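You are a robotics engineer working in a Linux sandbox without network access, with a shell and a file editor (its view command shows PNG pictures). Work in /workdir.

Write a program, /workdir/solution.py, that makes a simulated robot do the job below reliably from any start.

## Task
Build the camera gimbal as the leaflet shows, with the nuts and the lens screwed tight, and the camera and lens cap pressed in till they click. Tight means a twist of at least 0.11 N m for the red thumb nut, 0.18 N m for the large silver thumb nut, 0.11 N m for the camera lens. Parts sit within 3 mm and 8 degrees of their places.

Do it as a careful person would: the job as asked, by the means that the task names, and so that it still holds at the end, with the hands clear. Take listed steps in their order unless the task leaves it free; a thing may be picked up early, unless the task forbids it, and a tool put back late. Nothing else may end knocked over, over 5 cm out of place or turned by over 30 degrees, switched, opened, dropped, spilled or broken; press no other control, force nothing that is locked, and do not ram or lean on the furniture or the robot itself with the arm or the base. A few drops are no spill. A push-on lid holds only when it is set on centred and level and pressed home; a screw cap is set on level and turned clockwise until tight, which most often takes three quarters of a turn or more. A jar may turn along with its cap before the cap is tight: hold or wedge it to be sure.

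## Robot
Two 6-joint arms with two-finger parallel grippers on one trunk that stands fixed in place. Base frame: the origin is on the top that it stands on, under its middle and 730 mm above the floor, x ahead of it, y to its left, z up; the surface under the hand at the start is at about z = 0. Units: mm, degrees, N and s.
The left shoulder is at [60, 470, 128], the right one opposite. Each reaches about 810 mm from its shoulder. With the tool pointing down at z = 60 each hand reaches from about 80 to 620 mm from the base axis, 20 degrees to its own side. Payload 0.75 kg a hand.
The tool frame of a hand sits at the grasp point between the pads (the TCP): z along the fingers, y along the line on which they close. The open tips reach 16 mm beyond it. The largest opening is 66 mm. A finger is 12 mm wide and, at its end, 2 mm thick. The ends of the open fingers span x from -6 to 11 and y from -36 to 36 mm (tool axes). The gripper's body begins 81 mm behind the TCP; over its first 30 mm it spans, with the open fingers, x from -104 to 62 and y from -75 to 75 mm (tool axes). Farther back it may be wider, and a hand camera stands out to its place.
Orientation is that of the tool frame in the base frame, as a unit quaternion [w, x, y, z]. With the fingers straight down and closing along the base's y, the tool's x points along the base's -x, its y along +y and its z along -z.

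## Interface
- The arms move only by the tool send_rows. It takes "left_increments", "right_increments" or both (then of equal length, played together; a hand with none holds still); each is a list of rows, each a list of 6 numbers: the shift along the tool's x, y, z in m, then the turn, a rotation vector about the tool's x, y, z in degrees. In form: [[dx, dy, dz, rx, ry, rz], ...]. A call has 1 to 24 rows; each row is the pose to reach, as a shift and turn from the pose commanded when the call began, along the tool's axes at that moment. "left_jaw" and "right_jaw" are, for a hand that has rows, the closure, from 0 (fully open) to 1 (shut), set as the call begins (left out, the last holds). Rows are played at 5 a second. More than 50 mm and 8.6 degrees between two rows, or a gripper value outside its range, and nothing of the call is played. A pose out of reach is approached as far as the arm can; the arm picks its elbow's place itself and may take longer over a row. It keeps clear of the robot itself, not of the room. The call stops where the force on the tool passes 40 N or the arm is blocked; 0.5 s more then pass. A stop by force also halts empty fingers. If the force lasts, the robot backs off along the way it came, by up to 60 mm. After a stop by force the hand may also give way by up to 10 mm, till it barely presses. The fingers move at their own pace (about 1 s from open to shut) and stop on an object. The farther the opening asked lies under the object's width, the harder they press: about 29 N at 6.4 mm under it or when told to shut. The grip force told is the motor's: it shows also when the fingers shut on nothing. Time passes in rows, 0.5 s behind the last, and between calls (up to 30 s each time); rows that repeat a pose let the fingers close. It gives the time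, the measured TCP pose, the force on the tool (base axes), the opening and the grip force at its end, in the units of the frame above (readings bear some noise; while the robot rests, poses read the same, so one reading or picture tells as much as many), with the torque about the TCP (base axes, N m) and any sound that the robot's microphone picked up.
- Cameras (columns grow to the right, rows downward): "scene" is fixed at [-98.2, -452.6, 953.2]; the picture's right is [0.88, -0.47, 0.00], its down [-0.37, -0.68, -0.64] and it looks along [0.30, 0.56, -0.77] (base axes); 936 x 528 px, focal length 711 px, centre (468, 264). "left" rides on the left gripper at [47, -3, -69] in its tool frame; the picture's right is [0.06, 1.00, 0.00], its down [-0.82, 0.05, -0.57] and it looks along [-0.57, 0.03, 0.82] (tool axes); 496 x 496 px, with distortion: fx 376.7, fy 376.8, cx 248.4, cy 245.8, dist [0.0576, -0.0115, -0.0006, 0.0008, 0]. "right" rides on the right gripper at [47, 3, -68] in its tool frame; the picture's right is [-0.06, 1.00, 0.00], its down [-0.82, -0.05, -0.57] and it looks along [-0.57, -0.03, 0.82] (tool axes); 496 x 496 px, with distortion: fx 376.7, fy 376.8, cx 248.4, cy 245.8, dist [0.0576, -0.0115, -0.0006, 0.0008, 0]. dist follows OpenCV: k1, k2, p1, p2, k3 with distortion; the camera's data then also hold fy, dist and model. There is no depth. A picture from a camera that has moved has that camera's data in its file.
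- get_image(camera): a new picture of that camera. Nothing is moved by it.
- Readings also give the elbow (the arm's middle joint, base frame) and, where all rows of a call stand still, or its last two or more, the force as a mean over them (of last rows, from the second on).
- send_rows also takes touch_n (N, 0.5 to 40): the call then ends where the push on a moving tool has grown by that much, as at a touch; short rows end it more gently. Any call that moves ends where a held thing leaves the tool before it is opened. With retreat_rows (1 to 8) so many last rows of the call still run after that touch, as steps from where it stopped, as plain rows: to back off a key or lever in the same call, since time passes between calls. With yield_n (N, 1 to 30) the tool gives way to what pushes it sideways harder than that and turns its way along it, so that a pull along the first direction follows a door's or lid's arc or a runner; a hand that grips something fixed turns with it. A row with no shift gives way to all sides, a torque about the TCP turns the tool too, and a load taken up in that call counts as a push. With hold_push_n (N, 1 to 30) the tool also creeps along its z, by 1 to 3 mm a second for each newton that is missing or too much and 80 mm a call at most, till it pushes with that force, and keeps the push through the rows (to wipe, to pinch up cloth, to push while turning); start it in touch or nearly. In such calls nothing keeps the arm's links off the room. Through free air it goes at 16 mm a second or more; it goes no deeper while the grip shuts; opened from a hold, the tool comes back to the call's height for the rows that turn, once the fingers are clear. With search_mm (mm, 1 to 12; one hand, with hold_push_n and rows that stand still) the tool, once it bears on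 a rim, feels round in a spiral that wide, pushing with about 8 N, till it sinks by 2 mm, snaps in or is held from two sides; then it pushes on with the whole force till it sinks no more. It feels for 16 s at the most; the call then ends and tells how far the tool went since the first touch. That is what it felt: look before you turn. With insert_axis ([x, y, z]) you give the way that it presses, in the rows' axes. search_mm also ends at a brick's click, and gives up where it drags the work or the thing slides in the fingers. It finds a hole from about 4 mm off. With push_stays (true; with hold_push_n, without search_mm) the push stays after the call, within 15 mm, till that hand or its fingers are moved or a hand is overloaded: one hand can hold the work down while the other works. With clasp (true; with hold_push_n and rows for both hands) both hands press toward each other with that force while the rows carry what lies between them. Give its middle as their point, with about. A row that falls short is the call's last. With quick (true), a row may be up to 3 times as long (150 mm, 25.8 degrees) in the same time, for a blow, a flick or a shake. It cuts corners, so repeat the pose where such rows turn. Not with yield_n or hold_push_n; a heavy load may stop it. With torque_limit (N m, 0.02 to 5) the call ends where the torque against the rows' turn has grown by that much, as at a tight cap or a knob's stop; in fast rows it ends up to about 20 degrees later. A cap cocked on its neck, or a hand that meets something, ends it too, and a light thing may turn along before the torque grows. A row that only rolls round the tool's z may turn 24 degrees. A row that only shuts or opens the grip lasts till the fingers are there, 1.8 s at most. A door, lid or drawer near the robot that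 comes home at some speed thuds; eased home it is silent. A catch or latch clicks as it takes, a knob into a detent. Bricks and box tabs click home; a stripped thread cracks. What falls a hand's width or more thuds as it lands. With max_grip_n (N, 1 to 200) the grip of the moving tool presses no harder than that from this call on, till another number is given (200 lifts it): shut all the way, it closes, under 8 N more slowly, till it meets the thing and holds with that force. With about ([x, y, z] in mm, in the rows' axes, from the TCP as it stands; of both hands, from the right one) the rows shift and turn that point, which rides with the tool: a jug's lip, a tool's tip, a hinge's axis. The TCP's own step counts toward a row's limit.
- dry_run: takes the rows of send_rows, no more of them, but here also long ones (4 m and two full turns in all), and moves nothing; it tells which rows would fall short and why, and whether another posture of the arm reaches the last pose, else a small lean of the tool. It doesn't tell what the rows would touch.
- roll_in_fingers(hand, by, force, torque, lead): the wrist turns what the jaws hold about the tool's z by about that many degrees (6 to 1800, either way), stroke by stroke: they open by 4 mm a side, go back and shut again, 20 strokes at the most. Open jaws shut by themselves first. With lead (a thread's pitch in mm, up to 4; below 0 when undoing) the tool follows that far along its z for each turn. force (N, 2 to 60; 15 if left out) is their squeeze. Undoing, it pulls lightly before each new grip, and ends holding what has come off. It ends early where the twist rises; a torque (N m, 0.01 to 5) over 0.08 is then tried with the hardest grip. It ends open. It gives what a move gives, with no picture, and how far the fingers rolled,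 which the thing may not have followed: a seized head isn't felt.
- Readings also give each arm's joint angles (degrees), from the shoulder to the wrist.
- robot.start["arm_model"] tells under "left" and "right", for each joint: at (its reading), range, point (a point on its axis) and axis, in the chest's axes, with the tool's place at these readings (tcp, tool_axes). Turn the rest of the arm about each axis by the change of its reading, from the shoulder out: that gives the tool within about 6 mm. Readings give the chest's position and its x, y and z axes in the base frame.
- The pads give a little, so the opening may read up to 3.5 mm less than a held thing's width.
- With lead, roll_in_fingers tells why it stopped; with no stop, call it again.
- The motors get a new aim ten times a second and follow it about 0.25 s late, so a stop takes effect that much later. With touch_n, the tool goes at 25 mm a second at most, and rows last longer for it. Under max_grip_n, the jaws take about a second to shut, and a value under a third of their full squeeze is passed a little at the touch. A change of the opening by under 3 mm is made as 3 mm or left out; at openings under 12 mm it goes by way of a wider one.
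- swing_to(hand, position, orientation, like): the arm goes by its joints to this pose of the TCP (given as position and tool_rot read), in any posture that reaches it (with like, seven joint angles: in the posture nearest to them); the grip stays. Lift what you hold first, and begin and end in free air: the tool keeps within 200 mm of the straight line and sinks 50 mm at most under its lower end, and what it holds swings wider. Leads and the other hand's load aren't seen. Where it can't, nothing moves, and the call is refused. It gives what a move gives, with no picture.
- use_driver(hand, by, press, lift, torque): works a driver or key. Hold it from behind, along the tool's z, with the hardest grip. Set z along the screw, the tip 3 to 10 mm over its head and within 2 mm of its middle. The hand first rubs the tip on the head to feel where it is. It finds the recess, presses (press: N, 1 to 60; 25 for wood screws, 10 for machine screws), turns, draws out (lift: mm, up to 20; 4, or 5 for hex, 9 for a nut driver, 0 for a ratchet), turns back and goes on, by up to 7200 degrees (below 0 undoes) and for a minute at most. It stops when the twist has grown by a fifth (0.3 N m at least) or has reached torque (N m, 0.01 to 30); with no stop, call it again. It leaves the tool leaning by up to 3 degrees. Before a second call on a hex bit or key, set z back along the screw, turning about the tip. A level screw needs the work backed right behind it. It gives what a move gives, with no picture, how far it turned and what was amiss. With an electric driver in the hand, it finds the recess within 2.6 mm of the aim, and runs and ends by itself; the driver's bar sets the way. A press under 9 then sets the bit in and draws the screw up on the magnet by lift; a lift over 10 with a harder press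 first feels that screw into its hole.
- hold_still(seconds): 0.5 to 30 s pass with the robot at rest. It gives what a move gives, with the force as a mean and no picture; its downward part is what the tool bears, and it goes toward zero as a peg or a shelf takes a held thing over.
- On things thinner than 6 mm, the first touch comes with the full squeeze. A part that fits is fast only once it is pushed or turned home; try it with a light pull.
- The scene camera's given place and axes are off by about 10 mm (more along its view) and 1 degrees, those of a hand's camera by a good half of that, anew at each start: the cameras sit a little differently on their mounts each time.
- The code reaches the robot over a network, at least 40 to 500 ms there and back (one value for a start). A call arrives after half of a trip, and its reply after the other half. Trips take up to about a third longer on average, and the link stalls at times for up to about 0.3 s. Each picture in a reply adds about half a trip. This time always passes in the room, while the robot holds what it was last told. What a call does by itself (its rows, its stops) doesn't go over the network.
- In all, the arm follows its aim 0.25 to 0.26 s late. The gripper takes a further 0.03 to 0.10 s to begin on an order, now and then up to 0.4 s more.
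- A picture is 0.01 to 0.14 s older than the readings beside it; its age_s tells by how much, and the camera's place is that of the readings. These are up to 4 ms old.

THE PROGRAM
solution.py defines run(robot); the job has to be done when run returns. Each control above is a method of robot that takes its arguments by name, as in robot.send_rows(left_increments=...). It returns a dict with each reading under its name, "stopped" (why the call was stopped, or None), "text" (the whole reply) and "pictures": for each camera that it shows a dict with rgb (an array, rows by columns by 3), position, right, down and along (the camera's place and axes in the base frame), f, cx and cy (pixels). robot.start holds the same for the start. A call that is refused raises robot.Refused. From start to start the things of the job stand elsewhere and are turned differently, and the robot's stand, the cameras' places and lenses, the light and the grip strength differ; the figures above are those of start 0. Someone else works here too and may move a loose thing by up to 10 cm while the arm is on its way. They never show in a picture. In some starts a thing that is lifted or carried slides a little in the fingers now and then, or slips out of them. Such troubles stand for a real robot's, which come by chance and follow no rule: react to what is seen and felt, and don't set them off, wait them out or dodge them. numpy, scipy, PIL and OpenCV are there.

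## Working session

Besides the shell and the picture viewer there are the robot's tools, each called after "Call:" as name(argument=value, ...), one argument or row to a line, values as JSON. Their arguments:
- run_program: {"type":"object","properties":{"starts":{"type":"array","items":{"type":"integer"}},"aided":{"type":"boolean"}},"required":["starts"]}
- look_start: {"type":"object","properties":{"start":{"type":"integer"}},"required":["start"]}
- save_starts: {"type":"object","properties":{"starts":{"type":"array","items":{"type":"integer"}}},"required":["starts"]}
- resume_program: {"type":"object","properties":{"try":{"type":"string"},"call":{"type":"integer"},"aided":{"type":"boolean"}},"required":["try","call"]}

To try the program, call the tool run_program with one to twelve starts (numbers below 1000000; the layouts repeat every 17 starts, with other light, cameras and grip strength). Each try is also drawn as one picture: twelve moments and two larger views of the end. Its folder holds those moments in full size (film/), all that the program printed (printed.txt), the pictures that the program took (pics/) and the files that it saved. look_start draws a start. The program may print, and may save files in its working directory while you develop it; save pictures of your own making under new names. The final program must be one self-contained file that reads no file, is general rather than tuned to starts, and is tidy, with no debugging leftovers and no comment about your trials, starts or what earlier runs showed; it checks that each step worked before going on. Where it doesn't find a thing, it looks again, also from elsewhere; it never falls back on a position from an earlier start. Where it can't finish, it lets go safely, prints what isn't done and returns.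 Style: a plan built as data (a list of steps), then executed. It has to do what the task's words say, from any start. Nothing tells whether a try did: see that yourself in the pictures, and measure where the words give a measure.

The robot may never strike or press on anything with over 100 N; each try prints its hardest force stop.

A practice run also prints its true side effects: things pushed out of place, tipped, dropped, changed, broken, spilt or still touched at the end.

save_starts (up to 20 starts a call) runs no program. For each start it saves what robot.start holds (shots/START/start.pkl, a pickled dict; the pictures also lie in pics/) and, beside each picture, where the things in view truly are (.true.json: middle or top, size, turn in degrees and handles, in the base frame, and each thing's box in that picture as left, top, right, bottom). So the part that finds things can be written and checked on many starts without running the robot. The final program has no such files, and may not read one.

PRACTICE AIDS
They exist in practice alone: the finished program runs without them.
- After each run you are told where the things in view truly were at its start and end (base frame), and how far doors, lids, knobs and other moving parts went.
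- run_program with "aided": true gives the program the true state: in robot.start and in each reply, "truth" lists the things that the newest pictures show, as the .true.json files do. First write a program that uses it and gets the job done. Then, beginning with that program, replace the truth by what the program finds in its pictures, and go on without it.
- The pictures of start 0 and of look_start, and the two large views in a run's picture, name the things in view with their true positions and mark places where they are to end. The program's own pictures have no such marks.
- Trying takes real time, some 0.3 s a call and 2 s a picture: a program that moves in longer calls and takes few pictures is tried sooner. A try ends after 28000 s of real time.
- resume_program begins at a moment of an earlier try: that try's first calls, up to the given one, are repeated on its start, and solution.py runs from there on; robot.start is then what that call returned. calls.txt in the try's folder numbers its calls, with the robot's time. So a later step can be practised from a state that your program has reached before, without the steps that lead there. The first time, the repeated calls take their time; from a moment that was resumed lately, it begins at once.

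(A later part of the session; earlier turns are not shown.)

```bash
cd /workdir && cat src/30_vision.py src/40_arm.py
```

```text
# ---------------------------------------------------------------- pictures

def chroma(rgb):
    """Log red and log blue against green, which shadows leave alone, and log green."""
    light = np.log(cv2.GaussianBlur(rgb.astype(np.float32), (0, 0), 0.7) + 6)
    return light[..., 0] - light[..., 1], light[..., 2] - light[..., 1], light[..., 1]


def mat_colour(pictures):
    """The commonest hue among the well-lit pixels."""
    rgb = np.concatenate([picture[::4, ::4] for picture in pictures])
    red, blue, green = chroma(rgb)
    lit = green > np.percentile(green, 40)
    counts, reds, blues = np.histogram2d(red[lit], blue[lit], bins=50, range=[[-1.5, 0.5], [-1, 1]])
    i, j = np.unravel_index(cv2.GaussianBlur(counts, (0, 0), 1.0).argmax(), counts.shape)
    return np.median(rgb[lit & (abs(red - reds[i] - 0.02) < 0.12) & (abs(blue - blues[j] - 0.02) < 0.12)], axis=0)


def grown(mask, reach):
    return cv2.dilate(mask.astype(np.uint8), np.ones((2 * reach + 1,) * 2, np.uint8)) > 0


class View:
    """An undistorted picture of a hand camera, with the arm's state when it was taken."""

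    def __init__(self, arm, picture):
        self.arm, self.joints, self.opening = arm, arm.joints, arm.opening
        self.load = moved(arm.held.kind.solids, arm.tool @ arm.hold) if arm.held else []
        self.focal = np.array([picture["f"], picture["fy"]])
        self.centre = np.array([picture["cx"], picture["cy"]])
        lens = np.array([[self.focal[0], 0, self.centre[0]], [0, self.focal[1], self.centre[1]], [0, 0, 1]])
        self.size = np.array(picture["rgb"].shape[1::-1])
        maps = cv2.initUndistortRectifyMap(lens, np.array(picture["dist"], float), None, lens,
                                           tuple(map(int, self.size)), cv2.CV_32FC1)
        self.rgb = cv2.remap(np.asarray(picture["rgb"], np.uint8), *maps, cv2.INTER_CUBIC,
                             borderMode=cv2.BORDER_REPLICATE)
        self.valid = (maps[0] > 2) & (maps[0] < self.size[0] - 3) & (maps[1] > 2) & (maps[1] < self.size[1] - 3)
        self.locate()

    def locate(self):
        """Places the camera by the arm's present calibration."""
        self.tool = self.arm.tool_at(self.joints)
        self.camera = self.tool @ self.arm.mount
        self.eye = self.camera[:3, 3]

    def project(self, points):
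        local = (points - self.eye) @ self.camera[:3, :3]
        return self.centre + self.focal * local[..., :2] / np.maximum(local[..., 2:], 1.0)

    def on_level(self, pixels, height):
        """Where the rays of pixels meet a level plane."""
        pixels = np.asarray(pixels, float)
        rays = np.concatenate([(pixels - self.centre) / self.focal, np.ones_like(pixels[..., :1])], axis=-1)
        rays = rays @ self.camera[:3, :3].T
        return self.eye + rays * (height - self.eye[2]) / np.minimum(rays[..., 2:], -1e-3)

    def lookup(self, image, pixels):
        """An image's values at pixels; nothing beyond the picture."""
        u, v = np.moveaxis(np.round(pixels).clip(0, self.size - 1).astype(int), -1, 0)
        return image[v, u] * self.valid[v, u]

    def fingers(self):
        return moved(fingers(self.opening), self.tool)

    def silhouette(self, solids, frame=np.eye(4)):
        mask = np.zeros(self.valid.shape, np.uint8)
        for solid in solids:
            points = apply(frame, solid.samples)
            points = points[(points - self.eye) @ self.camera[:3, 2] > 5]
            if len(points) > 2:
                outline = cv2.convexHull(np.round(self.project(points) * 8).astype(np.int32))
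                cv2.fillConvexPoly(mask, outline, 1, shift=3)
        return mask.astype(bool)

    def free(self, blockers=()):
        """The pixels that neither the fingers nor the blockers cover."""
        return self.valid & ~grown(self.silhouette(self.fingers() + list(blockers)), 4)

    @cached_property
    def tints(self):
        """The picture's chroma against the mat's."""
        mat = np.log(self.arm.mat + 6)
        red, blue, green = chroma(self.rgb)
        return np.dstack([red - (mat[0] - mat[1]), blue - (mat[2] - mat[1]), green - mat[1]]).astype(np.float32)

    @cached_property
    def bare(self):
        """The pixels that show the mat."""
        red, blue, green = np.moveaxis(self.tints, 2, 0)
        bare = (red < 0.14) & (blue < 0.2) & (blue > -0.3)
        lit = bare & (green > -0.8)
        return bare & (green > (np.median(green[lit]) if lit.any() else 0) - 0.8)

    @cached_property
    def contrast(self):
        """Colour channels in which a shadow on the mat makes only a weak edge."""
        hue = self.arm.mat / np.linalg.norm(self.arm.mat)
        light = self.rgb @ hue
        return np.dstack([self.rgb - light[..., None] * hue, 0.2 * light]).astype(np.float32)

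    @cached_property
    def grain(self):
        """For each pixel, the doubled direction of its edge as a complex number, up to 1 for a clear edge."""
        smooth = cv2.GaussianBlur(self.contrast, (0, 0), 1.0)
        slope = cv2.Sobel(smooth, -1, 1, 0, scale=1 / 8) + 1j * cv2.Sobel(smooth, -1, 0, 1, scale=1 / 8)
        doubled = (slope**2).sum(axis=2) / ((abs(slope)**2).sum(axis=2) + 1.5)
        return cv2.GaussianBlur(doubled.real, (0, 0), 1.0) + 1j * cv2.GaussianBlur(doubled.imag, (0, 0), 1.0)

    def forget(self):
        for name in ("tints", "contrast", "grain"):
            self.__dict__.pop(name, None)

    def normals(self, points, tangents):
        along = self.project(points + 0.1 * tangents) - self.project(points)
        return along[..., ::-1] * [1, -1] / np.maximum(np.linalg.norm(along, axis=-1, keepdims=True), 1e-9)

    def agreement(self, points, tangents):
        """For each edge sample, how clearly the picture shows an edge there that runs its way."""
        normals = self.normals(points, tangents)
        return (self.lookup(self.grain, self.project(points)) * (normals[..., 0] - 1j * normals[..., 1])**2).real

    def edges(self, pixels, normals, span):
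        """How far along its normal the nearest clear edge lies from each pixel, and its strength."""
        steps = np.arange(-span - 2, span + 2.01, 0.5)
        across = np.array([-1.5, -0.5, 0.5, 1.5])[:, None] * (normals[:, None, None, ::-1] * [-1, 1])
        probes = pixels[:, None, None] + steps[:, None, None] * normals[:, None, None] + across
        probes = probes.reshape(len(pixels), -1, 2).astype(np.float32)
        profile = cv2.remap(self.contrast, probes, None, cv2.INTER_LINEAR, borderMode=cv2.BORDER_REPLICATE)
        profile = profile.reshape(len(pixels), len(steps), 4, -1).mean(axis=2)
        slope = 2 * np.linalg.norm(gaussian_filter1d(profile, 1.5, axis=1, order=1, mode="nearest"), axis=2)
        before, at, after, steps = slope[:, :-2], slope[:, 1:-1], slope[:, 2:], steps[1:-1]
        peaks = (at > before) & (at >= after) & (abs(steps) <= span)
        merit = peaks * (np.minimum(at, 6) * np.exp(-(steps / span)**2) + 0.01 * at)
        best = np.arange(len(pixels)), merit.argmax(axis=1)
        bulge = np.minimum(before[best] - 2 * at[best] + after[best], -1e-6)
        return steps[best[1]] + (0.25 * (before[best] - after[best]) / bulge).clip(-0.5, 0.5), at[best] * peaks[best]

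    def outline(self, solids, blockers):
        """The edge samples of solids that this view can show, and their tangents."""
        chosen = [solid.outline(self.eye) for solid in solids]
        points = np.concatenate([solid.samples[c] for solid, c in zip(solids, chosen)])
        tangents = np.concatenate([solid.tangents[c] for solid, c in zip(solids, chosen)])
        owner = np.repeat(np.arange(len(solids)), [c.sum() for c in chosen])
        shown = self.lookup(self.valid, self.project(points))
        for index, solid in enumerate(solids + blockers):
            tested = shown & (owner != index)
            shown[tested] = ~solid.hides(points[tested], self.eye, -0.05 if index < len(solids) else 0.8)
        return points[shown], tangents[shown]


# ---------------------------------------------------------------- fitting shapes to pictures

Fit = namedtuple("Fit", "frame quality samples")
FAIR_FIT, GOOD_FIT = 0.3, 0.5


def grid(*axes):
    """All steps over the given (span, pitch) of each of the six axes; 0 for an axis that stays."""
    values = [np.linspace(-axis[0], axis[0], 2 * math.ceil(axis[0] / axis[1]) + 1) if axis else [0] for axis in axes]
    return np.array(list(itertools.product(*values)))


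def best_step(view, points, tangents, pivot, steps):
    """Of the steps about a pivot, the one that lays most edge samples on edges, as a motion."""
    few = slice(None, None, len(points) // 160 + 1)
    points, tangents = apply(inverse(pivot), points[few]), tangents[few] @ pivot[:3, :3]
    scores = []
    for some in np.array_split(steps, len(steps) // 500 + 1):
        turns = (pivot[:3, :3] @ Rotation.from_rotvec(some[:, 3:], degrees=True).as_matrix()).transpose(0, 2, 1)
        scores.append(view.agreement(points @ turns + apply(pivot, some[:, :3])[:, None], tangents @ turns).mean(axis=1))
    doubt = ((steps / np.maximum(abs(steps).max(axis=0), 1e-9))**2).sum(axis=1)
    return pivot @ nudge(steps[np.argmax(np.concatenate(scores) * (1 - 0.05 * doubt))]) @ inverse(pivot)


def align(view, outline_at, pivot, spread, steps=None):
    """The motion that lays an outline on the picture's edges.

    outline_at gives the edge samples for a motion. spread is the motion's expected size along
    and about the pivot's axes, and steps are the motions to try first.
    """
    motion = np.eye(4)
    points, tangents = outline_at(motion)
    if steps is not None and len(points) >= 8:
        motion = best_step(view, points, tangents, pivot, steps)
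    step, weights = difference(pivot, motion @ pivot), 1 / np.maximum(spread, 1e-3)**2
    for span in (5, 3, 2, 2):
        points, tangents = outline_at(motion)
        if len(points) < 8:
            return Fit(motion, 0.0, 0)
        pixels, normals = view.project(points), view.normals(points, tangents)
        offsets, strength = view.edges(pixels, normals, span)
        local = apply(inverse(motion @ pivot), points)
        slopes = np.stack([((view.project(apply(pivot @ nudge(step + 0.05 * unit), local)) - pixels) * normals).sum(axis=1)
                           for unit in np.eye(6)], axis=1) / 0.05
        change = np.zeros(6)
        for _ in range(5):
            trust = (strength > 0.8) * np.minimum(1, strength / 3) / (1 + ((offsets - slopes @ change) * 3 / span)**2)
            change = np.linalg.solve(slopes.T * trust @ slopes + np.diag(weights), slopes.T * trust @ offsets - weights * step)
        step = step + change
        motion = pivot @ nudge(step) @ inverse(pivot)
    points, tangents = outline_at(motion)
    return Fit(motion, view.agreement(points, tangents).mean() if len(points) >= 8 else 0.0, len(points))


def fit(view, solids, frame, spread, steps=None, blockers=(), pivot=None, focus=None):
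    """Where the picture shows solids that are expected at frame; only their edges inside focus count."""
    blockers = view.fingers() + list(blockers)

    def outline_at(motion):
        points, tangents = view.outline(moved(solids, motion @ frame), blockers)
        inside = slice(None) if focus is None else focus.moved(motion @ frame).distance(points) < 0
        return points[inside], tangents[inside]

    found = align(view, outline_at, frame if pivot is None else pivot, np.array(spread, float), steps)
    return found._replace(frame=found.frame @ frame)


# ---------------------------------------------------------------- the arms

LOWEST_JOINTS = np.array([-165, -60, 24, -60, 10, -165])
HIGHEST_JOINTS = np.array([165, 62, 160, 60, 118, 165])
FARTHEST_INWARD = 73.5
ELBOW_ROOM = 65.0  # how far the elbow may stick out sideways
ROW_UNITS = np.array([1e-3, 1e-3, 1e-3, 1, 1, 1])
STIFFNESS = 4900.0  # N mm per degree, at shoulder and elbow


class Setback(Exception):
    """Something did not go as it should; the step can be tried again."""


class Arm:
    """One arm: its readings, its calibration, and moves that allow for its soft, sticky joints.

    errors holds the joints' zero offsets, the shoulder's shift, the camera's shift and turn, and
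    the shoulder's tilt.
    """

    def __init__(self, robot, side):
        start = robot.start
        self.robot, self.side, self.sign = robot, side, 1 if side == "left" else -1
        self.shoulder = np.array([60.0, 470.0 * self.sign, 0.0]) + start["chest position"]
        picture = start["pictures"][side]
        axes = np.array([picture["right"], picture["down"], picture["along"]]).T
        self.camera_turn = nearest_rotation(np.array(start["arm_model"][side]["tool_axes"]) @ axes)
        self.set_errors(np.zeros(17))
        self.mat = None
        self.held = self.hold = self.grip = self.source = None
        self.clicked = False
        self.read(start)
        self.aim, self.way, self.adrift = self.joints, np.zeros(6), True

    def read(self, reply):
        w, x, y, z = reply[self.side + "_tool_rot"]
        told = pose(reply[self.side + "_position"], Rotation.from_quat([x, y, z, w]).as_matrix())
        self.joints, self.opening = joints_for(told, self.shoulder), reply[self.side + "_width"]
        self.push = reply.get(self.side + "_mean force", reply[self.side + "_force"])[2]
        self.twist = reply[self.side + "_moment"][2]
        self.clicked |= any(sound in str(reply.get("heard")) for sound in ("snap", "click"))
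        return reply

    def set_errors(self, errors):
        self.errors = errors.copy()
        self.stand = pose(self.shoulder + errors[6:9], turn((*errors[15:], 0)))
        self.mount = pose(np.array([47, -3 * self.sign, -68.5]) + errors[9:12], self.camera_turn @ turn(errors[12:15]))

    def tool_at(self, joints):
        return self.stand @ forward(joints + self.errors[:6], 0)

    @property
    def tool(self):
        return self.tool_at(self.joints)

    def joints_to(self, tool):
        return joints_for(inverse(self.stand) @ tool, 0) - self.errors[:6]

    def allows(self, joints, slack=0):
        """Whether the joints are well within their ranges, with the elbow in and the hand off its own stand."""
        elbow = rot_z(joints[0]) @ rot_y(joints[1]) @ [0, 0, UPPER_ARM[2]]
        return (np.all((joints > LOWEST_JOINTS - slack) & (joints < HIGHEST_JOINTS + slack))
                and -self.sign * joints[0] < FARTHEST_INWARD + slack / 2
                and (joints[1] > 0 or self.sign * elbow[1] < ELBOW_ROOM + 2 * slack)
                and self.bearing(forward(joints, self.shoulder)[:3, 3])[0] > 120 + min(60, 0.9 * abs(joints[5])) - slack)

    def can_follow(self, path):
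        """Asks the robot whether it could take its joints along a path."""
        origin = forward(self.aim, self.shoulder)
        steps = [difference(origin, forward(joints + self.lead(joints), self.shoulder)) for joints in path]
        rows = (np.array(list(unwound(steps))) * ROW_UNITS)[::-(len(path) // 24 + 1)][::-1]
        try:
            return "fall short" not in self.robot.dry_run(**{self.side + "_increments": rows.tolist()})["text"]
        except self.robot.Refused:
            return False

    def imagine(self, tool, part, hold, grip):
        """The arm as it would be at a pose, holding a part."""
        other = copy.copy(self)
        other.joints, other.opening = self.joints_to(tool), grip.width
        other.held, other.hold, other.grip = part, hold, grip
        return other

    def bearing(self, point):
        """Distance and direction of a point from the shoulder, seen from above."""
        x, y = np.asarray(point)[:2] - self.shoulder[:2]
        return math.hypot(x, y), math.degrees(math.atan2(y, x))

    def look(self):
        return View(self, self.robot.get_image(camera=self.side)["pictures"][self.side])

    def lead(self, joints):
        """How far the aim must lie beyond the joints, against gravity and against friction."""
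        reach = self.bearing(forward(joints, self.shoulder)[:3, 3])[0]
        sag = np.array([0, 0.05 - 0.003 * reach, -0.3, 0, 0, 0])
        return sag + self.way * [0.12, 0.45 + 0.0012 * reach, 0.35, 0.17, 0.22, 0.12]

    def send(self, rows, opening=None, **options):
        """One call of rows (mm and degrees, along the commanded tool's axes)."""
        options[self.side + "_increments"] = (np.array(rows, float) * ROW_UNITS).tolist()
        if opening is not None:
            options[self.side + "_jaw"] = float(np.clip(1 - opening / FULL_OPENING, 0, 1))
        reply = self.read(self.robot.send_rows(**options))
        if reply["stopped"]:
            self.aim, self.way, self.adrift = self.joints, np.zeros(6), True
        else:
            self.aim = joints_for(forward(self.aim, self.shoulder) @ nudge(np.array(rows[-1], float)), self.shoulder)
        return reply

    def follow(self, path, **options):
        """Takes the joints along a path; tells why it was stopped, if it was."""
        self.rebase()
        aims, last, last_aim = [], self.joints, self.aim
        for joints in path:
            self.way = np.where(abs(joints - last) > 0.03, np.sign(joints - last), self.way)
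            aim = joints + self.lead(joints)
            step = difference(forward(last_aim, self.shoulder), forward(aim, self.shoulder))
            count = int(max(np.linalg.norm(step[:3]) / 45, np.linalg.norm(step[3:]) / 8)) + 1
            aims += list(np.linspace(last_aim, aim, count + 1)[1:])
            last, last_aim = joints, aim
        aims.append(last_aim)
        for first in range(0, len(aims), 24):
            reply = self.aim_at(aims[first:first + 24], **options)
            if reply["stopped"]:
                return reply["stopped"]
        return None

    def line_to(self, tool, pace=12.0):
        """The joints' path on which the tool goes straight to a pose."""
        start = self.tool
        step = difference(start, tool)
        count = int(max(np.linalg.norm(step[:3]) / pace, np.linalg.norm(step[3:]) / 6)) + 1
        return [self.joints_to(start @ nudge(step * k / count)) for k in range(1, count + 1)]

    def slide(self, tool, pace=12.0, **options):
        return self.follow(self.line_to(tool, pace), **options)

    def settle(self, tool, point=TIPS, within=0.45, tries=10):
        """Corrects the joints until, left to rest, they put a point of the tool where that pose has it."""
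        self.rebase()
        goal, trim = self.joints_to(tool), np.zeros(6)
        for attempt in range(tries):
            target = self.joints + self.correction(goal, point)
            self.way = np.where(abs(target - self.joints) > 0.03, np.sign(target - self.joints), 0)
            beyond = target + self.lead(target) + trim * abs(self.way)
            self.way = np.zeros(6)
            self.aim_at([beyond] * 3 + [target + self.lead(target)] * 2)
            trim = (trim + 0.6 * (target - self.joints)).clip(-1.5, 1.5)
            miss = apply(self.tool, point) - apply(tool, point)
            tilt = np.linalg.norm(difference(self.tool, tool)[3:])
            if np.hypot(*miss[:2]) < within * (1 + attempt / tries) and abs(miss[2]) < 1 and tilt < 0.8:
                break
        return miss

    def correction(self, goal, point):
        """Far joints go to the goal; waist and elbow, the finest, make up for those that are near enough."""
        change = np.where(abs(goal - self.joints) > [0, 0.14, 0, 0.4, 0.4, 0.4], goal - self.joints, 0)
        change[[0, 2]] = 0
        place = apply(self.tool_at(self.joints + change), point)[:2]
        levers = np.array([apply(self.tool_at(self.joints + change + unit), point)[:2] - place for unit in np.eye(6)[[0, 2]]])
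        needed = np.linalg.lstsq(levers.T, apply(self.tool_at(goal), point)[:2] - place, rcond=None)[0]
        change[[0, 2]] = np.where(abs(needed) * np.linalg.norm(levers, axis=1) > 0.25, needed, 0)
        return change

    def lever(self, joints):
        """How far the tool sinks for a radian of the shoulder and of the elbow."""
        sunk = [self.tool_at(joints)[2, 3] - self.tool_at(joints + 0.1 * unit)[2, 3] for unit in np.eye(6)[1:3]]
        return np.array([0, *sunk, 0, 0, 0]) / math.radians(0.1)

    def shoulder_step(self, joints, depth):
        return np.array([0, math.degrees(depth / self.lever(joints)[1]), 0, 0, 0, 0])

    def aim_at(self, aims, **options):
        origin = forward(self.aim, self.shoulder)
        return self.send([difference(origin, forward(aim, self.shoulder)) for aim in aims], **options)

    def dip(self, depth):
        """Lowers the tool by the shoulder alone, while the other joints rest; gives how far it went."""
        before, self.way = self.tool[2, 3], np.array([0, 1, 0, 0, 0, 0])
        edge = self.joints + self.lead(self.joints)
        self.aim_at(edge + np.outer([0, 0.33, 0.67, 1, 1], self.shoulder_step(self.joints, depth)))
        return before - self.tool[2, 3]

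    def bear_down(self, force):
        """Presses straight down with about that force, or sinks some millimetres where nothing resists."""
        self.way = np.array([0, 1, 0, 0, 0, 0])
        beyond = np.outer([0.33, 0.67, 1, 1, 1], force * self.lever(self.joints) / STIFFNESS)
        return self.aim_at(self.joints + self.lead(self.joints) + beyond)

    def set_jaws(self, opening, force=200):
        return self.send([np.zeros(6)] * 2, opening, max_grip_n=force)

    def feel_down(self, force):
        """Sinks until something bears that force, beyond the joints' friction; tells whether anything did."""
        needed = max(4.5, 0.8 * force)
        for _ in range(12):
            before = self.tool[2, 3]
            self.bear_down(force)
            if before - self.tool[2, 3] < 0.4:
                if self.push > needed:
                    return True
                force += 2.5
        return False

    def relax(self):
        """Stops pushing and twisting."""
        self.way = np.zeros(6)
        self.aim_at([self.joints + self.lead(self.joints)] * 2)

    def wiggle(self, radius=0.8):
        """Stirs the wrist in a small spiral."""
        turns = np.arange(1, 23) / 22
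        circle = radius * np.minimum(1, 0.35 + turns) * np.exp(6j * np.pi * turns)
        self.aim_at([self.aim + [0, 0, 0, c.real, c.imag, 0] for c in circle] + [self.aim] * 2)

    def spin(self, roll, pace=23, wait=0, **options):
        """Turns the last joint alone, after some rows of waiting."""
        rolls = np.linspace(self.aim[5], roll, int(abs(roll - self.aim[5]) / pace) + 2)
        return self.aim_at([[*self.aim[:5], angle] for angle in [*[rolls[0]] * wait, *rolls[1:], roll]], **options)

    def rebase(self):
        """Makes the aim known again, as a stop leaves it only roughly so."""
        if self.adrift:
            aim = self.joints + self.lead(self.joints)
            told = forward(aim, self.shoulder)
            x, y, z, w = Rotation.from_matrix(told[:3, :3]).as_quat().tolist()
            with contextlib.suppress(self.robot.Refused):
                reply = self.robot.swing_to(hand=self.side, position=told[:3, 3].tolist(), orientation=[w, x, y, z])
                self.aim, self.adrift = aim, bool(self.read(reply)["stopped"])
```

```bash
cd /workdir && cat src/50_bench.py src/60_survey.py
```

```text
# ---------------------------------------------------------------- keeping clear of things

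CELL = 6.0
CELLS = np.stack(np.meshgrid(np.arange(0, 750, CELL), np.arange(-690, 690, CELL), [0.0], indexing="ij"), axis=-1)[:, :, 0]
POLE = lathe([(58, 0), (58, 60), (42, 120), (42, 420)], facets=16)


def cell_of(points):
    index = np.round((np.asarray(points)[..., :2] - CELLS[0, 0, :2]) / CELL).astype(int)
    return tuple(np.moveaxis(index.clip(0, np.array(CELLS.shape[:2]) - 1), -1, 0))


def footprint(part):
    """The cells under a part."""
    corners = np.array(cell_of(apply(part.frame, part.kind.hull.corners))[::-1], np.int32).T
    return cv2.fillConvexPoly(np.zeros(CELLS.shape[:2], np.uint8), cv2.convexHull(corners), 1) > 0


class Bench:
    """What stands on the table: the parts that are found, the kinds of those that aren't, and other things."""

    def __init__(self, robot):
        self.arms = self.builder, self.helper = Arm(robot, "left"), Arm(robot, "right")
        self.gimbal, self.stack, self.last_seen, self.strays = None, {}, {}, []
        self.setbacks, self.dice = 0, np.random.default_rng(1)
        self.parts, self.missing = [], [kind for kind, count in KIT.items() for _ in range(count)]
        self.open_mat = np.zeros(CELLS.shape[:2], bool)
        self.clutter = np.zeros((0, 3))

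    def add(self, part):
        self.missing.remove(part.kind.upright)
        self.parts.append(part)
        if part.kind.grips is BASE.grips:
            self.gimbal = part
        self.clutter = self.clutter[~grown(footprint(part), 3)[cell_of(self.clutter)]]

    def lose(self, part):
        self.parts.remove(part)
        self.missing.append(part.kind.upright)
        self.strays.append(part.kind.upright)
        self.last_seen[part.kind.upright] = part.middle

    def ranked(self, options, cost):
        """The options whose cost is finite, cheapest first; setbacks stir the order, so that no mistake repeats."""
        costs = np.array([cost(option) for option in options]) + self.dice.normal(0, 1.5 * self.setbacks, len(options))
        return [options[index] for index in np.argsort(costs) if costs[index] < math.inf]

    def enter(self, name, part):
        """Notes a part as fitted to the gimbal, in the gimbal's frame; or, with None, that it is not."""
        self.stack = {key: value for key, value in {**self.stack, name: part}.items() if value}
        solids = [solid for fitted in self.stack.values() for solid in fitted.solids()]
        self.gimbal.kind = Kind("gimbal", None, 360, BASE.grips, BASE.solids + solids)

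    def chart(self, views):
        """Maps where the mat is free and what else stands on it."""
        levels = np.arange(0, 300, 12.0)
        voxels = CELLS[:, :, None] + levels[:, None] * [0, 0, 1]
        carved, taken = np.zeros(voxels.shape[:3], bool), np.zeros_like(self.open_mat)
        known = [solid for part in self.parts for solid in part.solids()]
        for view in views:
            pixels, free = view.project(voxels), view.free(known)
            near = np.linalg.norm(CELLS - view.eye, axis=2) < 2.3 * view.eye[2]
            carved |= view.lookup(free & ~grown(~view.bare, 1), pixels) & (voxels[..., 2] < view.eye[2] - 20)
            taken |= view.lookup(free & ~view.bare, pixels[:, :, 0]) & near
        under_parts = np.any([grown(footprint(part), 3) for part in self.parts], axis=0)
        under_robot = np.any([np.linalg.norm((CELLS - centre)[..., :2], axis=2) < radius
                              for centre, radius in [(0, 80)] + [(arm.shoulder, 135) for arm in self.arms]], axis=0)
        taken &= ~(carved[..., 0] | under_parts | under_robot) & (CELLS[..., 0] > 70)
        self.open_mat = (carved[..., 0] | under_parts) & ~under_robot
        # Space that is only seen against other things can't be carved. So shallow things count as low,
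        # deep ones as no steeper than a leaning board, and what lies beside the mat as a wall.
        deep, run = binary_opening(taken, np.ones((22, 1))), np.zeros(taken.shape)
        for row in range(1, len(run)):
            run[row] = (run[row - 1] + CELL) * deep[row]
        filled = taken[..., None] & ~carved & (levels < np.where(deep, 25 + 2.1 * run, 75)[..., None])
        filled[:, self.open_mat.sum(axis=0) < 12] = filled[(self.open_mat.sum(axis=1) < 12) & (CELLS[:, 0, 0] > 300)] = True
        self.clutter = voxels[filled & ~binary_erosion(filled, border_value=1)]

    def room(self, *ignored):
        """For each cell, how far the mat round it is free."""
        free = self.open_mat.copy()
        for part in self.parts:
            free &= part in ignored or ~footprint(part)
        return CELL * distance_transform_edt(free)

    def obstacles(self, *ignored):
        return np.concatenate([apply(part.frame, part.kind.cloud) for part in self.parts if part not in ignored]
                              + [POLE.samples[::2], self.clutter])

    def neighbours(self, part):
        """The solids of the other parts that may hide some of this one."""
        return [solid for other in self.parts if other not in [part] + [arm.held for arm in self.arms]
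                and np.linalg.norm(other.middle - part.middle) < other.kind.radius + part.kind.radius + 50
                for solid in other.solids()]


def clearance(tool, body, obstacles):
    """The least distance between a body that rides on the tool and the things round it."""
    near = apply(inverse(tool), obstacles[(abs(obstacles - tool[:3, 3]) < 230).all(axis=1)])
    return min(solid.distance(near).min(initial=99) for solid in body)


def body_of(arm, opening=None):
    load = [arm.held.kind.hull.moved(arm.hold)] if arm.held else []
    return fingers(arm.opening if opening is None else opening) + HOUSING + load


def joint_path(stops):
    """Joint angles in short steps through the stops."""
    path = []
    for start, end in zip(stops, stops[1:]):
        count = int((abs(end - start) / [4, 4, 5, 7, 7, 7.5]).max()) + 1
        path += list(np.linspace(start, end, count + 1)[1:]) if abs(end - start).max() > 0.01 else []
    return path or [stops[-1]]


def ways(bench, arm, tool):
    """The paths to a pose that keep clear of everything, the most direct first."""
    body, obstacles = body_of(arm), bench.obstacles(arm.held)
    corners = np.concatenate([solid.corners for solid in body])
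    ends = arm.tool, tool
    gaps = [clearance(end, body, obstacles) - 2 for end in ends]

    def passable(joints):
        here = arm.tool_at(joints)
        needed = min(20, *[gap + 0.1 * distances(here[:3, 3], end[:3, 3]) for gap, end in zip(gaps, ends)])
        return arm.allows(joints, 4) and clearance(here, body, obstacles) >= needed

    bottoms = [apply(end, corners)[:, 2].min() for end in ends]
    blind = (bench.missing or not arm.held) and distances(ends[0][:3, 3], ends[1][:3, 3]) > 60
    lowest = max(kind.height for kind in [YOKE, *bench.missing]) + 8 if blind else 25
    levels = [lowest] + [level for level in (45, 70, 100, 130, 160, 190) if level > max(lowest, min(bottoms))]
    for sector, level, reach in itertools.product(((-180, 180), (25, 55)), levels, (600, 520, 450)):
        tops = []
        for end, bottom in zip(ends, bottoms):
            distance, direction = arm.bearing(wrist_of(end))
            shift = rot_z(direction) @ [np.clip(distance, 215, reach) - distance, 0, max(0, level - bottom)]
            tops.append(arm.joints_to(pose(shift) @ end))
        in_the_open = [np.r_[-arm.sign * np.clip(-arm.sign * top[0], *sector), top[1:]] for top in tops]
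        path = joint_path([arm.joints, tops[0], *in_the_open, tops[1], arm.joints_to(tool)])
        if all(map(passable, path[1:])):
            yield path


def route(bench, arm, tool, then=()):
    """A way to a pose from which the arm can go on to further poses, or None."""
    for path in itertools.islice(ways(bench, arm, tool), 0, 7, 3):
        if arm.can_follow(path + [arm.joints_to(further) for further in then]):
            return path
    return None


def travel(bench, arm, tool, **options):
    path = route(bench, arm, tool)
    if path is None:
        raise Setback(f"no free way for the {arm.side} hand")
    stopped = arm.follow(path, **options)
    if stopped:
        raise Setback(f"the {arm.side} hand was stopped on its way: {stopped}")


# ---------------------------------------------------------------- finding the parts

# The hand's distance, inward direction and height from the shoulder's foot; its roll, lean and bank.
SURVEY = [(290, 2, 210, 0, -12, 0), (190, 5, 210, 0, -30, 0), (330, 28, 210, 0, -12, 0),
          (200, 35, 210, 0, -15, 0), (230, 65, 210, 0, -12, 0), (390, 48, 210, 0, -12, 0),
          (350, 68, 210, 0, -12, 0), (490, 68, 190, -100, 0, -15), (470, 60, 200, -40, 0, 0),
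          (460, 56, 200, 70, 0, 0), (430, 55, 200, 150, 15, 0), (390, 40, 190, 90, 0, 15),
          (340, 55, 130, 20, -15, -15), (330, 45, 130, -60, 10, 15), (380, 30, 190, -90, 0, -15),
          (380, 40, 200, -150, 20, 0), (320, 15, 130, -30, 10, 0)]
PARK = (290, 0, 210, 0, 0, 0)


def station(arm, distance, inward, height, roll, lean, bank):
    heading = rot_z(-arm.sign * inward)
    rotation = heading @ turn((arm.sign * bank, 0, 0)) @ rot_y(-lean) @ tool_rotation(arm.sign * roll)
    return pose(arm.shoulder * [1, 1, 0] + heading @ [distance, 0, height], rotation)


def park(bench, arm):
    rest = station(arm, *PARK)
    if np.linalg.norm((arm.tool - rest)[:3, 3]) > 30:
        travel(bench, arm, rest)


def make_way_for(bench, arm):
    for other in bench.arms:
        if other is not arm:
            park(bench, other)


def tour(arm):
    """Pictures from all the stations, which lie high over everything."""
    views = []
    for place in [*SURVEY, PARK]:
        if not arm.follow(joint_path([arm.joints, arm.joints_to(station(arm, *place))]), opening=FULL_OPENING):
            arm.send([np.zeros(6)] * 2)
            views.append(arm.look())
    arm.mat = mat_colour([view.rgb for view in views])
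    return views


def finger_corners():
    return np.concatenate([(FINGER_EDGES + [0, FULL_OPENING / 2, 0]) * [1, side, 1] for side in BOTH])


def finger_pixels(views):
    """Where the open fingers' corners lie in an arm's pictures, from the median of them."""
    view = copy.copy(views[0])
    view.rgb = np.median([other.rgb for other in views], axis=0).astype(np.uint8)
    view.forget()
    corners = finger_corners()
    lines = [np.linspace(a, b, int(np.linalg.norm(b - a) / 1.5) + 2)[1:-1] for a, b in corners]
    points = apply(view.tool, np.concatenate(lines))
    tangents = np.concatenate([np.gradient(line, axis=0) for line in lines]) @ view.tool[:3, :3].T
    found = align(view, lambda motion: (apply(motion, points), tangents @ motion[:3, :3].T), view.tool @ view.arm.mount,
                  np.array([8, 8, 8, 0.6, 0.6, 0.6]), grid((14, 0.9), (14, 0.9), (14, 2), 0, 0, 0))
    shift = (inverse(found.frame @ view.tool) @ view.camera - view.arm.mount)[:3, 3]
    view.arm.set_errors(view.arm.errors + np.r_[np.zeros(9), shift, np.zeros(5)])
    return view.project(apply(found.frame @ view.tool, corners))


Sighting = namedtuple("Sighting", "kind frame quality view")


def blobs(view, free):
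    """The patches that aren't mat, with their holes filled."""
    mask = cv2.morphologyEx((free & ~view.bare).astype(np.uint8), cv2.MORPH_OPEN, np.ones((3, 3), np.uint8))
    for contour in cv2.findContours(mask, cv2.RETR_EXTERNAL, cv2.CHAIN_APPROX_SIMPLE)[0]:
        if cv2.contourArea(contour) > 90:
            yield cv2.drawContours(np.zeros_like(mask), [contour], 0, 1, -1).astype(bool)


def centroid(mask):
    moments = cv2.moments(mask.astype(np.uint8))
    return np.array([moments["m10"], moments["m01"]]) / max(moments["m00"], 1)


def off_colour(view, kind, mask):
    """How far the things in a mask are from a kind's colour, which gloss may pale; up to 1 is a match."""
    if kind.tint is None:
        return 0.0
    shades = np.linspace(kind.tint, (0.28, 0.12, kind.tint[2]), 5)[:3]
    return np.linalg.norm((view.tints[mask & ~view.bare].mean(axis=0) - shades) / [0.25, 0.2, 1.4], axis=1).min()


def overlay(view, kind, blob, free):
    """The standing pose in which a part covers a blob best, and how well."""
    level = np.concatenate([solid.samples[:, 2] for solid in kind.face]).mean() * 0.6
    middle = view.on_level(centroid(blob), level)
    distance = np.linalg.norm(middle - view.eye)
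    rated = [(0, None)]
    if distance < 480 and 0.2 < blob.sum() / (np.pi * (kind.radius * view.focal[0] / distance)**2) < 3.2:
        for yaw in np.arange(0, kind.period or 1, 12):
            frame = pose(middle * [1, 1, 0], rot_z(yaw))
            for _ in range(2):
                shown = view.silhouette(kind.face, frame) & free
                frame = pose(middle - view.on_level(centroid(shown), level)) @ frame if shown.any() else frame
            shown = view.silhouette(kind.face, frame) & free
            rated.append((np.count_nonzero(shown & blob) / np.count_nonzero(shown | blob), frame))
    return max(rated, key=lambda entry: entry[0])


def cover(view, part, free):
    """How much of a part's place a view shows, and how much of that is taken by something."""
    if not view.lookup(view.valid, view.project(part.middle)):
        return 0.0, 0.0
    whole = view.silhouette(part.kind.face, part.frame)
    shown = whole & free
    return shown.sum() / max(whole.sum(), 1), (shown & ~view.bare).sum() / max(shown.sum(), 1)


def stands_out(view, part, free):
    """Whether a part is well in view, fills its outline and has mat round it."""
    shown, taken = cover(view, part, free)
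    whole = view.silhouette(part.kind.solids, part.frame)
    rim = grown(whole, 5) & ~grown(whole, 3) & free
    return shown > 0.7 and taken > 0.65 and rim.sum() > 20 and view.bare[rim].mean() > 0.7


def sightings(view, kinds, unsure=0.0, blockers=()):
    """The parts of these kinds that a view shows; unsure is the doubt in its height."""
    found, free = [], view.free(blockers)
    for blob in blobs(view, free):
        rivals = []
        for kind in kinds:
            strange = off_colour(view, kind, blob)
            overlap, frame = overlay(view, kind, blob, free) if strange < 1 else (0, None)
            if overlap > 0.6:
                pitch, turned = np.linalg.norm(frame[:3, 3] - view.eye) / 150, kind.period > 0
                steps = grid((3 * pitch, pitch), (3 * pitch, pitch), 0, 0, 0, (9, 1.5) if turned else 0)
                best = max((fit(view, kind.solids, frame @ pose(rotation=rot_z(yaw)), (20, 20, unsure, 0, 0, 20 * turned),
                                steps, blockers) for yaw in range(0, kind.period or 1, 180)), key=lambda each: each.quality)
                if best.quality > FAIR_FIT + 0.05 and stands_out(view, Part(kind, best.frame), free):
                    rivals.append(Sighting(kind, best.frame, best.quality * overlap * (1 - 0.3 * strange), view))
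        found += sorted(rivals, key=lambda sighting: sighting.quality)[-1:]
    view.forget()
    return found


def is_gone(view, part, free):
    shown, taken = cover(view, part, free)
    return shown > 0.6 and taken < 0.3


def take_stock(bench, views, seen):
    """Enters the best attested of the sighted parts, as far as they are missing."""
    frees, rated = [view.free() for view in views], []
    for sighting in seen:
        mates = [other for other in seen if other.kind is sighting.kind
                 and np.linalg.norm((other.frame - sighting.frame)[:3, 3]) < 10]
        nearness = [other.quality / np.linalg.norm(other.frame[:3, 3] - other.view.eye) for other in mates]
        if mates[np.argmax(nearness)] is sighting:
            part = Part(sighting.kind, sighting.frame)
            denials = sum(is_gone(view, part, free) for view, free in zip(views, frees))
            rated.append((sum(other.quality for other in mates) - denials, part))
    for support, part in sorted(rated, key=lambda entry: -entry[0]):
        if support > 0 and part.kind.upright in bench.missing and not any(part.overlaps(other) for other in bench.parts):
            bench.add(part)


ERROR_SIZES = np.array([1.3, 0.5, 0.5, 3, 3, 3, 8, 5, 3, 8, 8, 8, 0.6, 0.6, 0.6, 0.3, 0.3])


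def calibrate(arms, views, seen, fingertips, tolerances, touches=()):
    """Finds the errors with which all sightings of a round part fall on one place.

    Sightings of a kind count as the same part while they are about a tolerance apart. touches
    are arms with joint angles at which their fingertips lay on the table.
    """
    seen = [sighting for sighting in seen if not sighting.kind.period]
    pixels = [s.view.project(Part(s.kind, s.frame).middle) for s in seen]
    pairs = np.array([(i, j) for (i, a), (j, b) in itertools.combinations(enumerate(seen), 2)
                      if a.kind is b.kind and a.view is not b.view]).reshape(-1, 2).T
    firsts = [next(view for view in views if view.arm is arm) for arm in arms]

    def measure(errors):
        for arm, own in zip(arms, errors.reshape(len(arms), -1)):
            arm.set_errors(own)
        for view in views:
            view.locate()
        places = np.array([s.view.on_level(pixel, s.kind.height / 2) for s, pixel in zip(seen, pixels)])
        tips = [view.project(apply(view.tool, finger_corners())) - tip for view, tip in zip(firsts, fingertips)]
        heights = [4 * apply(arm.tool_at(joints), TIPS)[2] for arm, joints in touches]
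        return places, np.r_[(places[pairs[0]] - places[pairs[1]])[:, :2].ravel(), np.ravel(tips), heights]

    errors, prior = np.concatenate([arm.errors for arm in arms]), 1 / np.tile(ERROR_SIZES, len(arms))**2
    for tolerance in tolerances:
        places, misses = measure(errors)
        slopes = np.array([measure(errors + 0.01 * unit)[1] - misses for unit in np.eye(len(errors))]) / 0.01
        rays = places - [s.view.eye for s in seen]
        blur = ((rays**2).sum(axis=1) / rays[:, 2] / 1200)**2
        doubt = blur[pairs[0]] + blur[pairs[1]] + tolerance**2 / 4
        weights = np.exp(-(misses[:2 * len(doubt)].reshape(-1, 2)**2).sum(axis=1) / (10 * doubt))
        partners = np.bincount(pairs.ravel(), np.tile(weights, 2), len(seen)) + 1
        weights = np.repeat(4 * weights / (partners[pairs[0]] + partners[pairs[1]]) / doubt, 2)
        weights = np.r_[weights, np.full(len(misses) - len(weights), 5.0)]
        errors = errors - np.linalg.solve(slopes * weights @ slopes.T + np.diag(prior), slopes * weights @ misses + prior * errors)
    measure(errors)


def touch_table(bench, arm):
    """Joint angles at which the fingertips lie on the table, at free spots all over the arm's reach."""
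    spots, touches = CELLS[bench.room() > 40], []
    for distance, inward in ((220, 35), (350, 25), (500, 25), (510, 60), (350, 60)):
        spot = spots[np.linalg.norm(spots - station(arm, distance, inward, 0, 0, 0, 0)[:3, 3], axis=1).argmin()]
        tool = pose(spot + [0, 0, TIPS[2]], tool_rotation(arm.bearing(spot)[1]))
        roomy = clearance(tool, fingers(6) + HOUSING, bench.obstacles()) > 12
        if roomy and route(bench, arm, raised(tool, 50), [tool]):
            travel(bench, arm, raised(tool, 50), opening=6)
            arm.slide(raised(tool, 5), pace=8)
            if arm.feel_down(7):
                touches.append((arm, arm.joints))
            arm.slide(raised(tool, 50))
    return touches


def survey(bench):
    """Calibrates the arms on the parts themselves and on the table, finds the parts and maps the rest."""
    for arm in bench.arms:
        arm.follow(joint_path([arm.joints, arm.joints_to(station(arm, *PARK))]))
    tours = [tour(arm) for arm in bench.arms]
    views, fingertips = sum(tours, []), [finger_pixels(own) for own in tours]
    for view in views:
        view.locate()
    seen = [sighting for view in views for sighting in sightings(view, (BLUE, WHITE, RED, MOTOR, CAP), unsure=10)]
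    calibrate(bench.arms, views, seen, fingertips, np.geomspace(30, 1, 14))
    seen = [sighting for view in views for sighting in sightings(view, KIT)]
    take_stock(bench, views, seen)
    bench.chart(views)
    calibrate(bench.arms, views, seen, fingertips, (2, 1, 1), touch_table(bench, bench.builder))
    bench.strays += bench.missing
    round_up(bench)


def search(bench, kind, looks=None):
    """Looks for a missing part, first where it was last seen and then farther afield; tells whether it was found."""
    near = bench.last_seen.get(kind, CELLS.mean(axis=(0, 1)))
    places = [(arm, station(arm, distance, inward, 200, roll, lean, 0)) for arm in bench.arms
              for distance, lean in ((200, -20), (330, -10), (470, 0)) for inward in (5, 26, 47, 68) for roll in (0, 90, -90)]
    wanted = bench.missing.count(kind)
    for arm, tool in sorted(places, key=lambda place: distances(apply(place[1], (-10, 0, 200)), near))[:looks]:
        make_way_for(bench, arm)
        if arm.allows(arm.joints_to(tool)) and route(bench, arm, tool):
            travel(bench, arm, tool, opening=FULL_OPENING)
            view = arm.look()
            for part in [part for part in bench.parts if is_gone(view, part, view.free())]:
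                bench.lose(part)
            kinds = {posture for other in bench.missing for posture in other.postures}
            known = [solid for part in bench.parts for solid in part.solids()]
            take_stock(bench, [view], sightings(view, kinds, blockers=known))
            if bench.missing.count(kind) < wanted:
                return True
    return False


def round_up(bench):
    """Looks for the parts that have just gone missing, so that nothing gets put down on them."""
    while bench.strays:
        kind = bench.strays.pop()
        if kind in bench.missing:
            search(bench, kind, 18)
```

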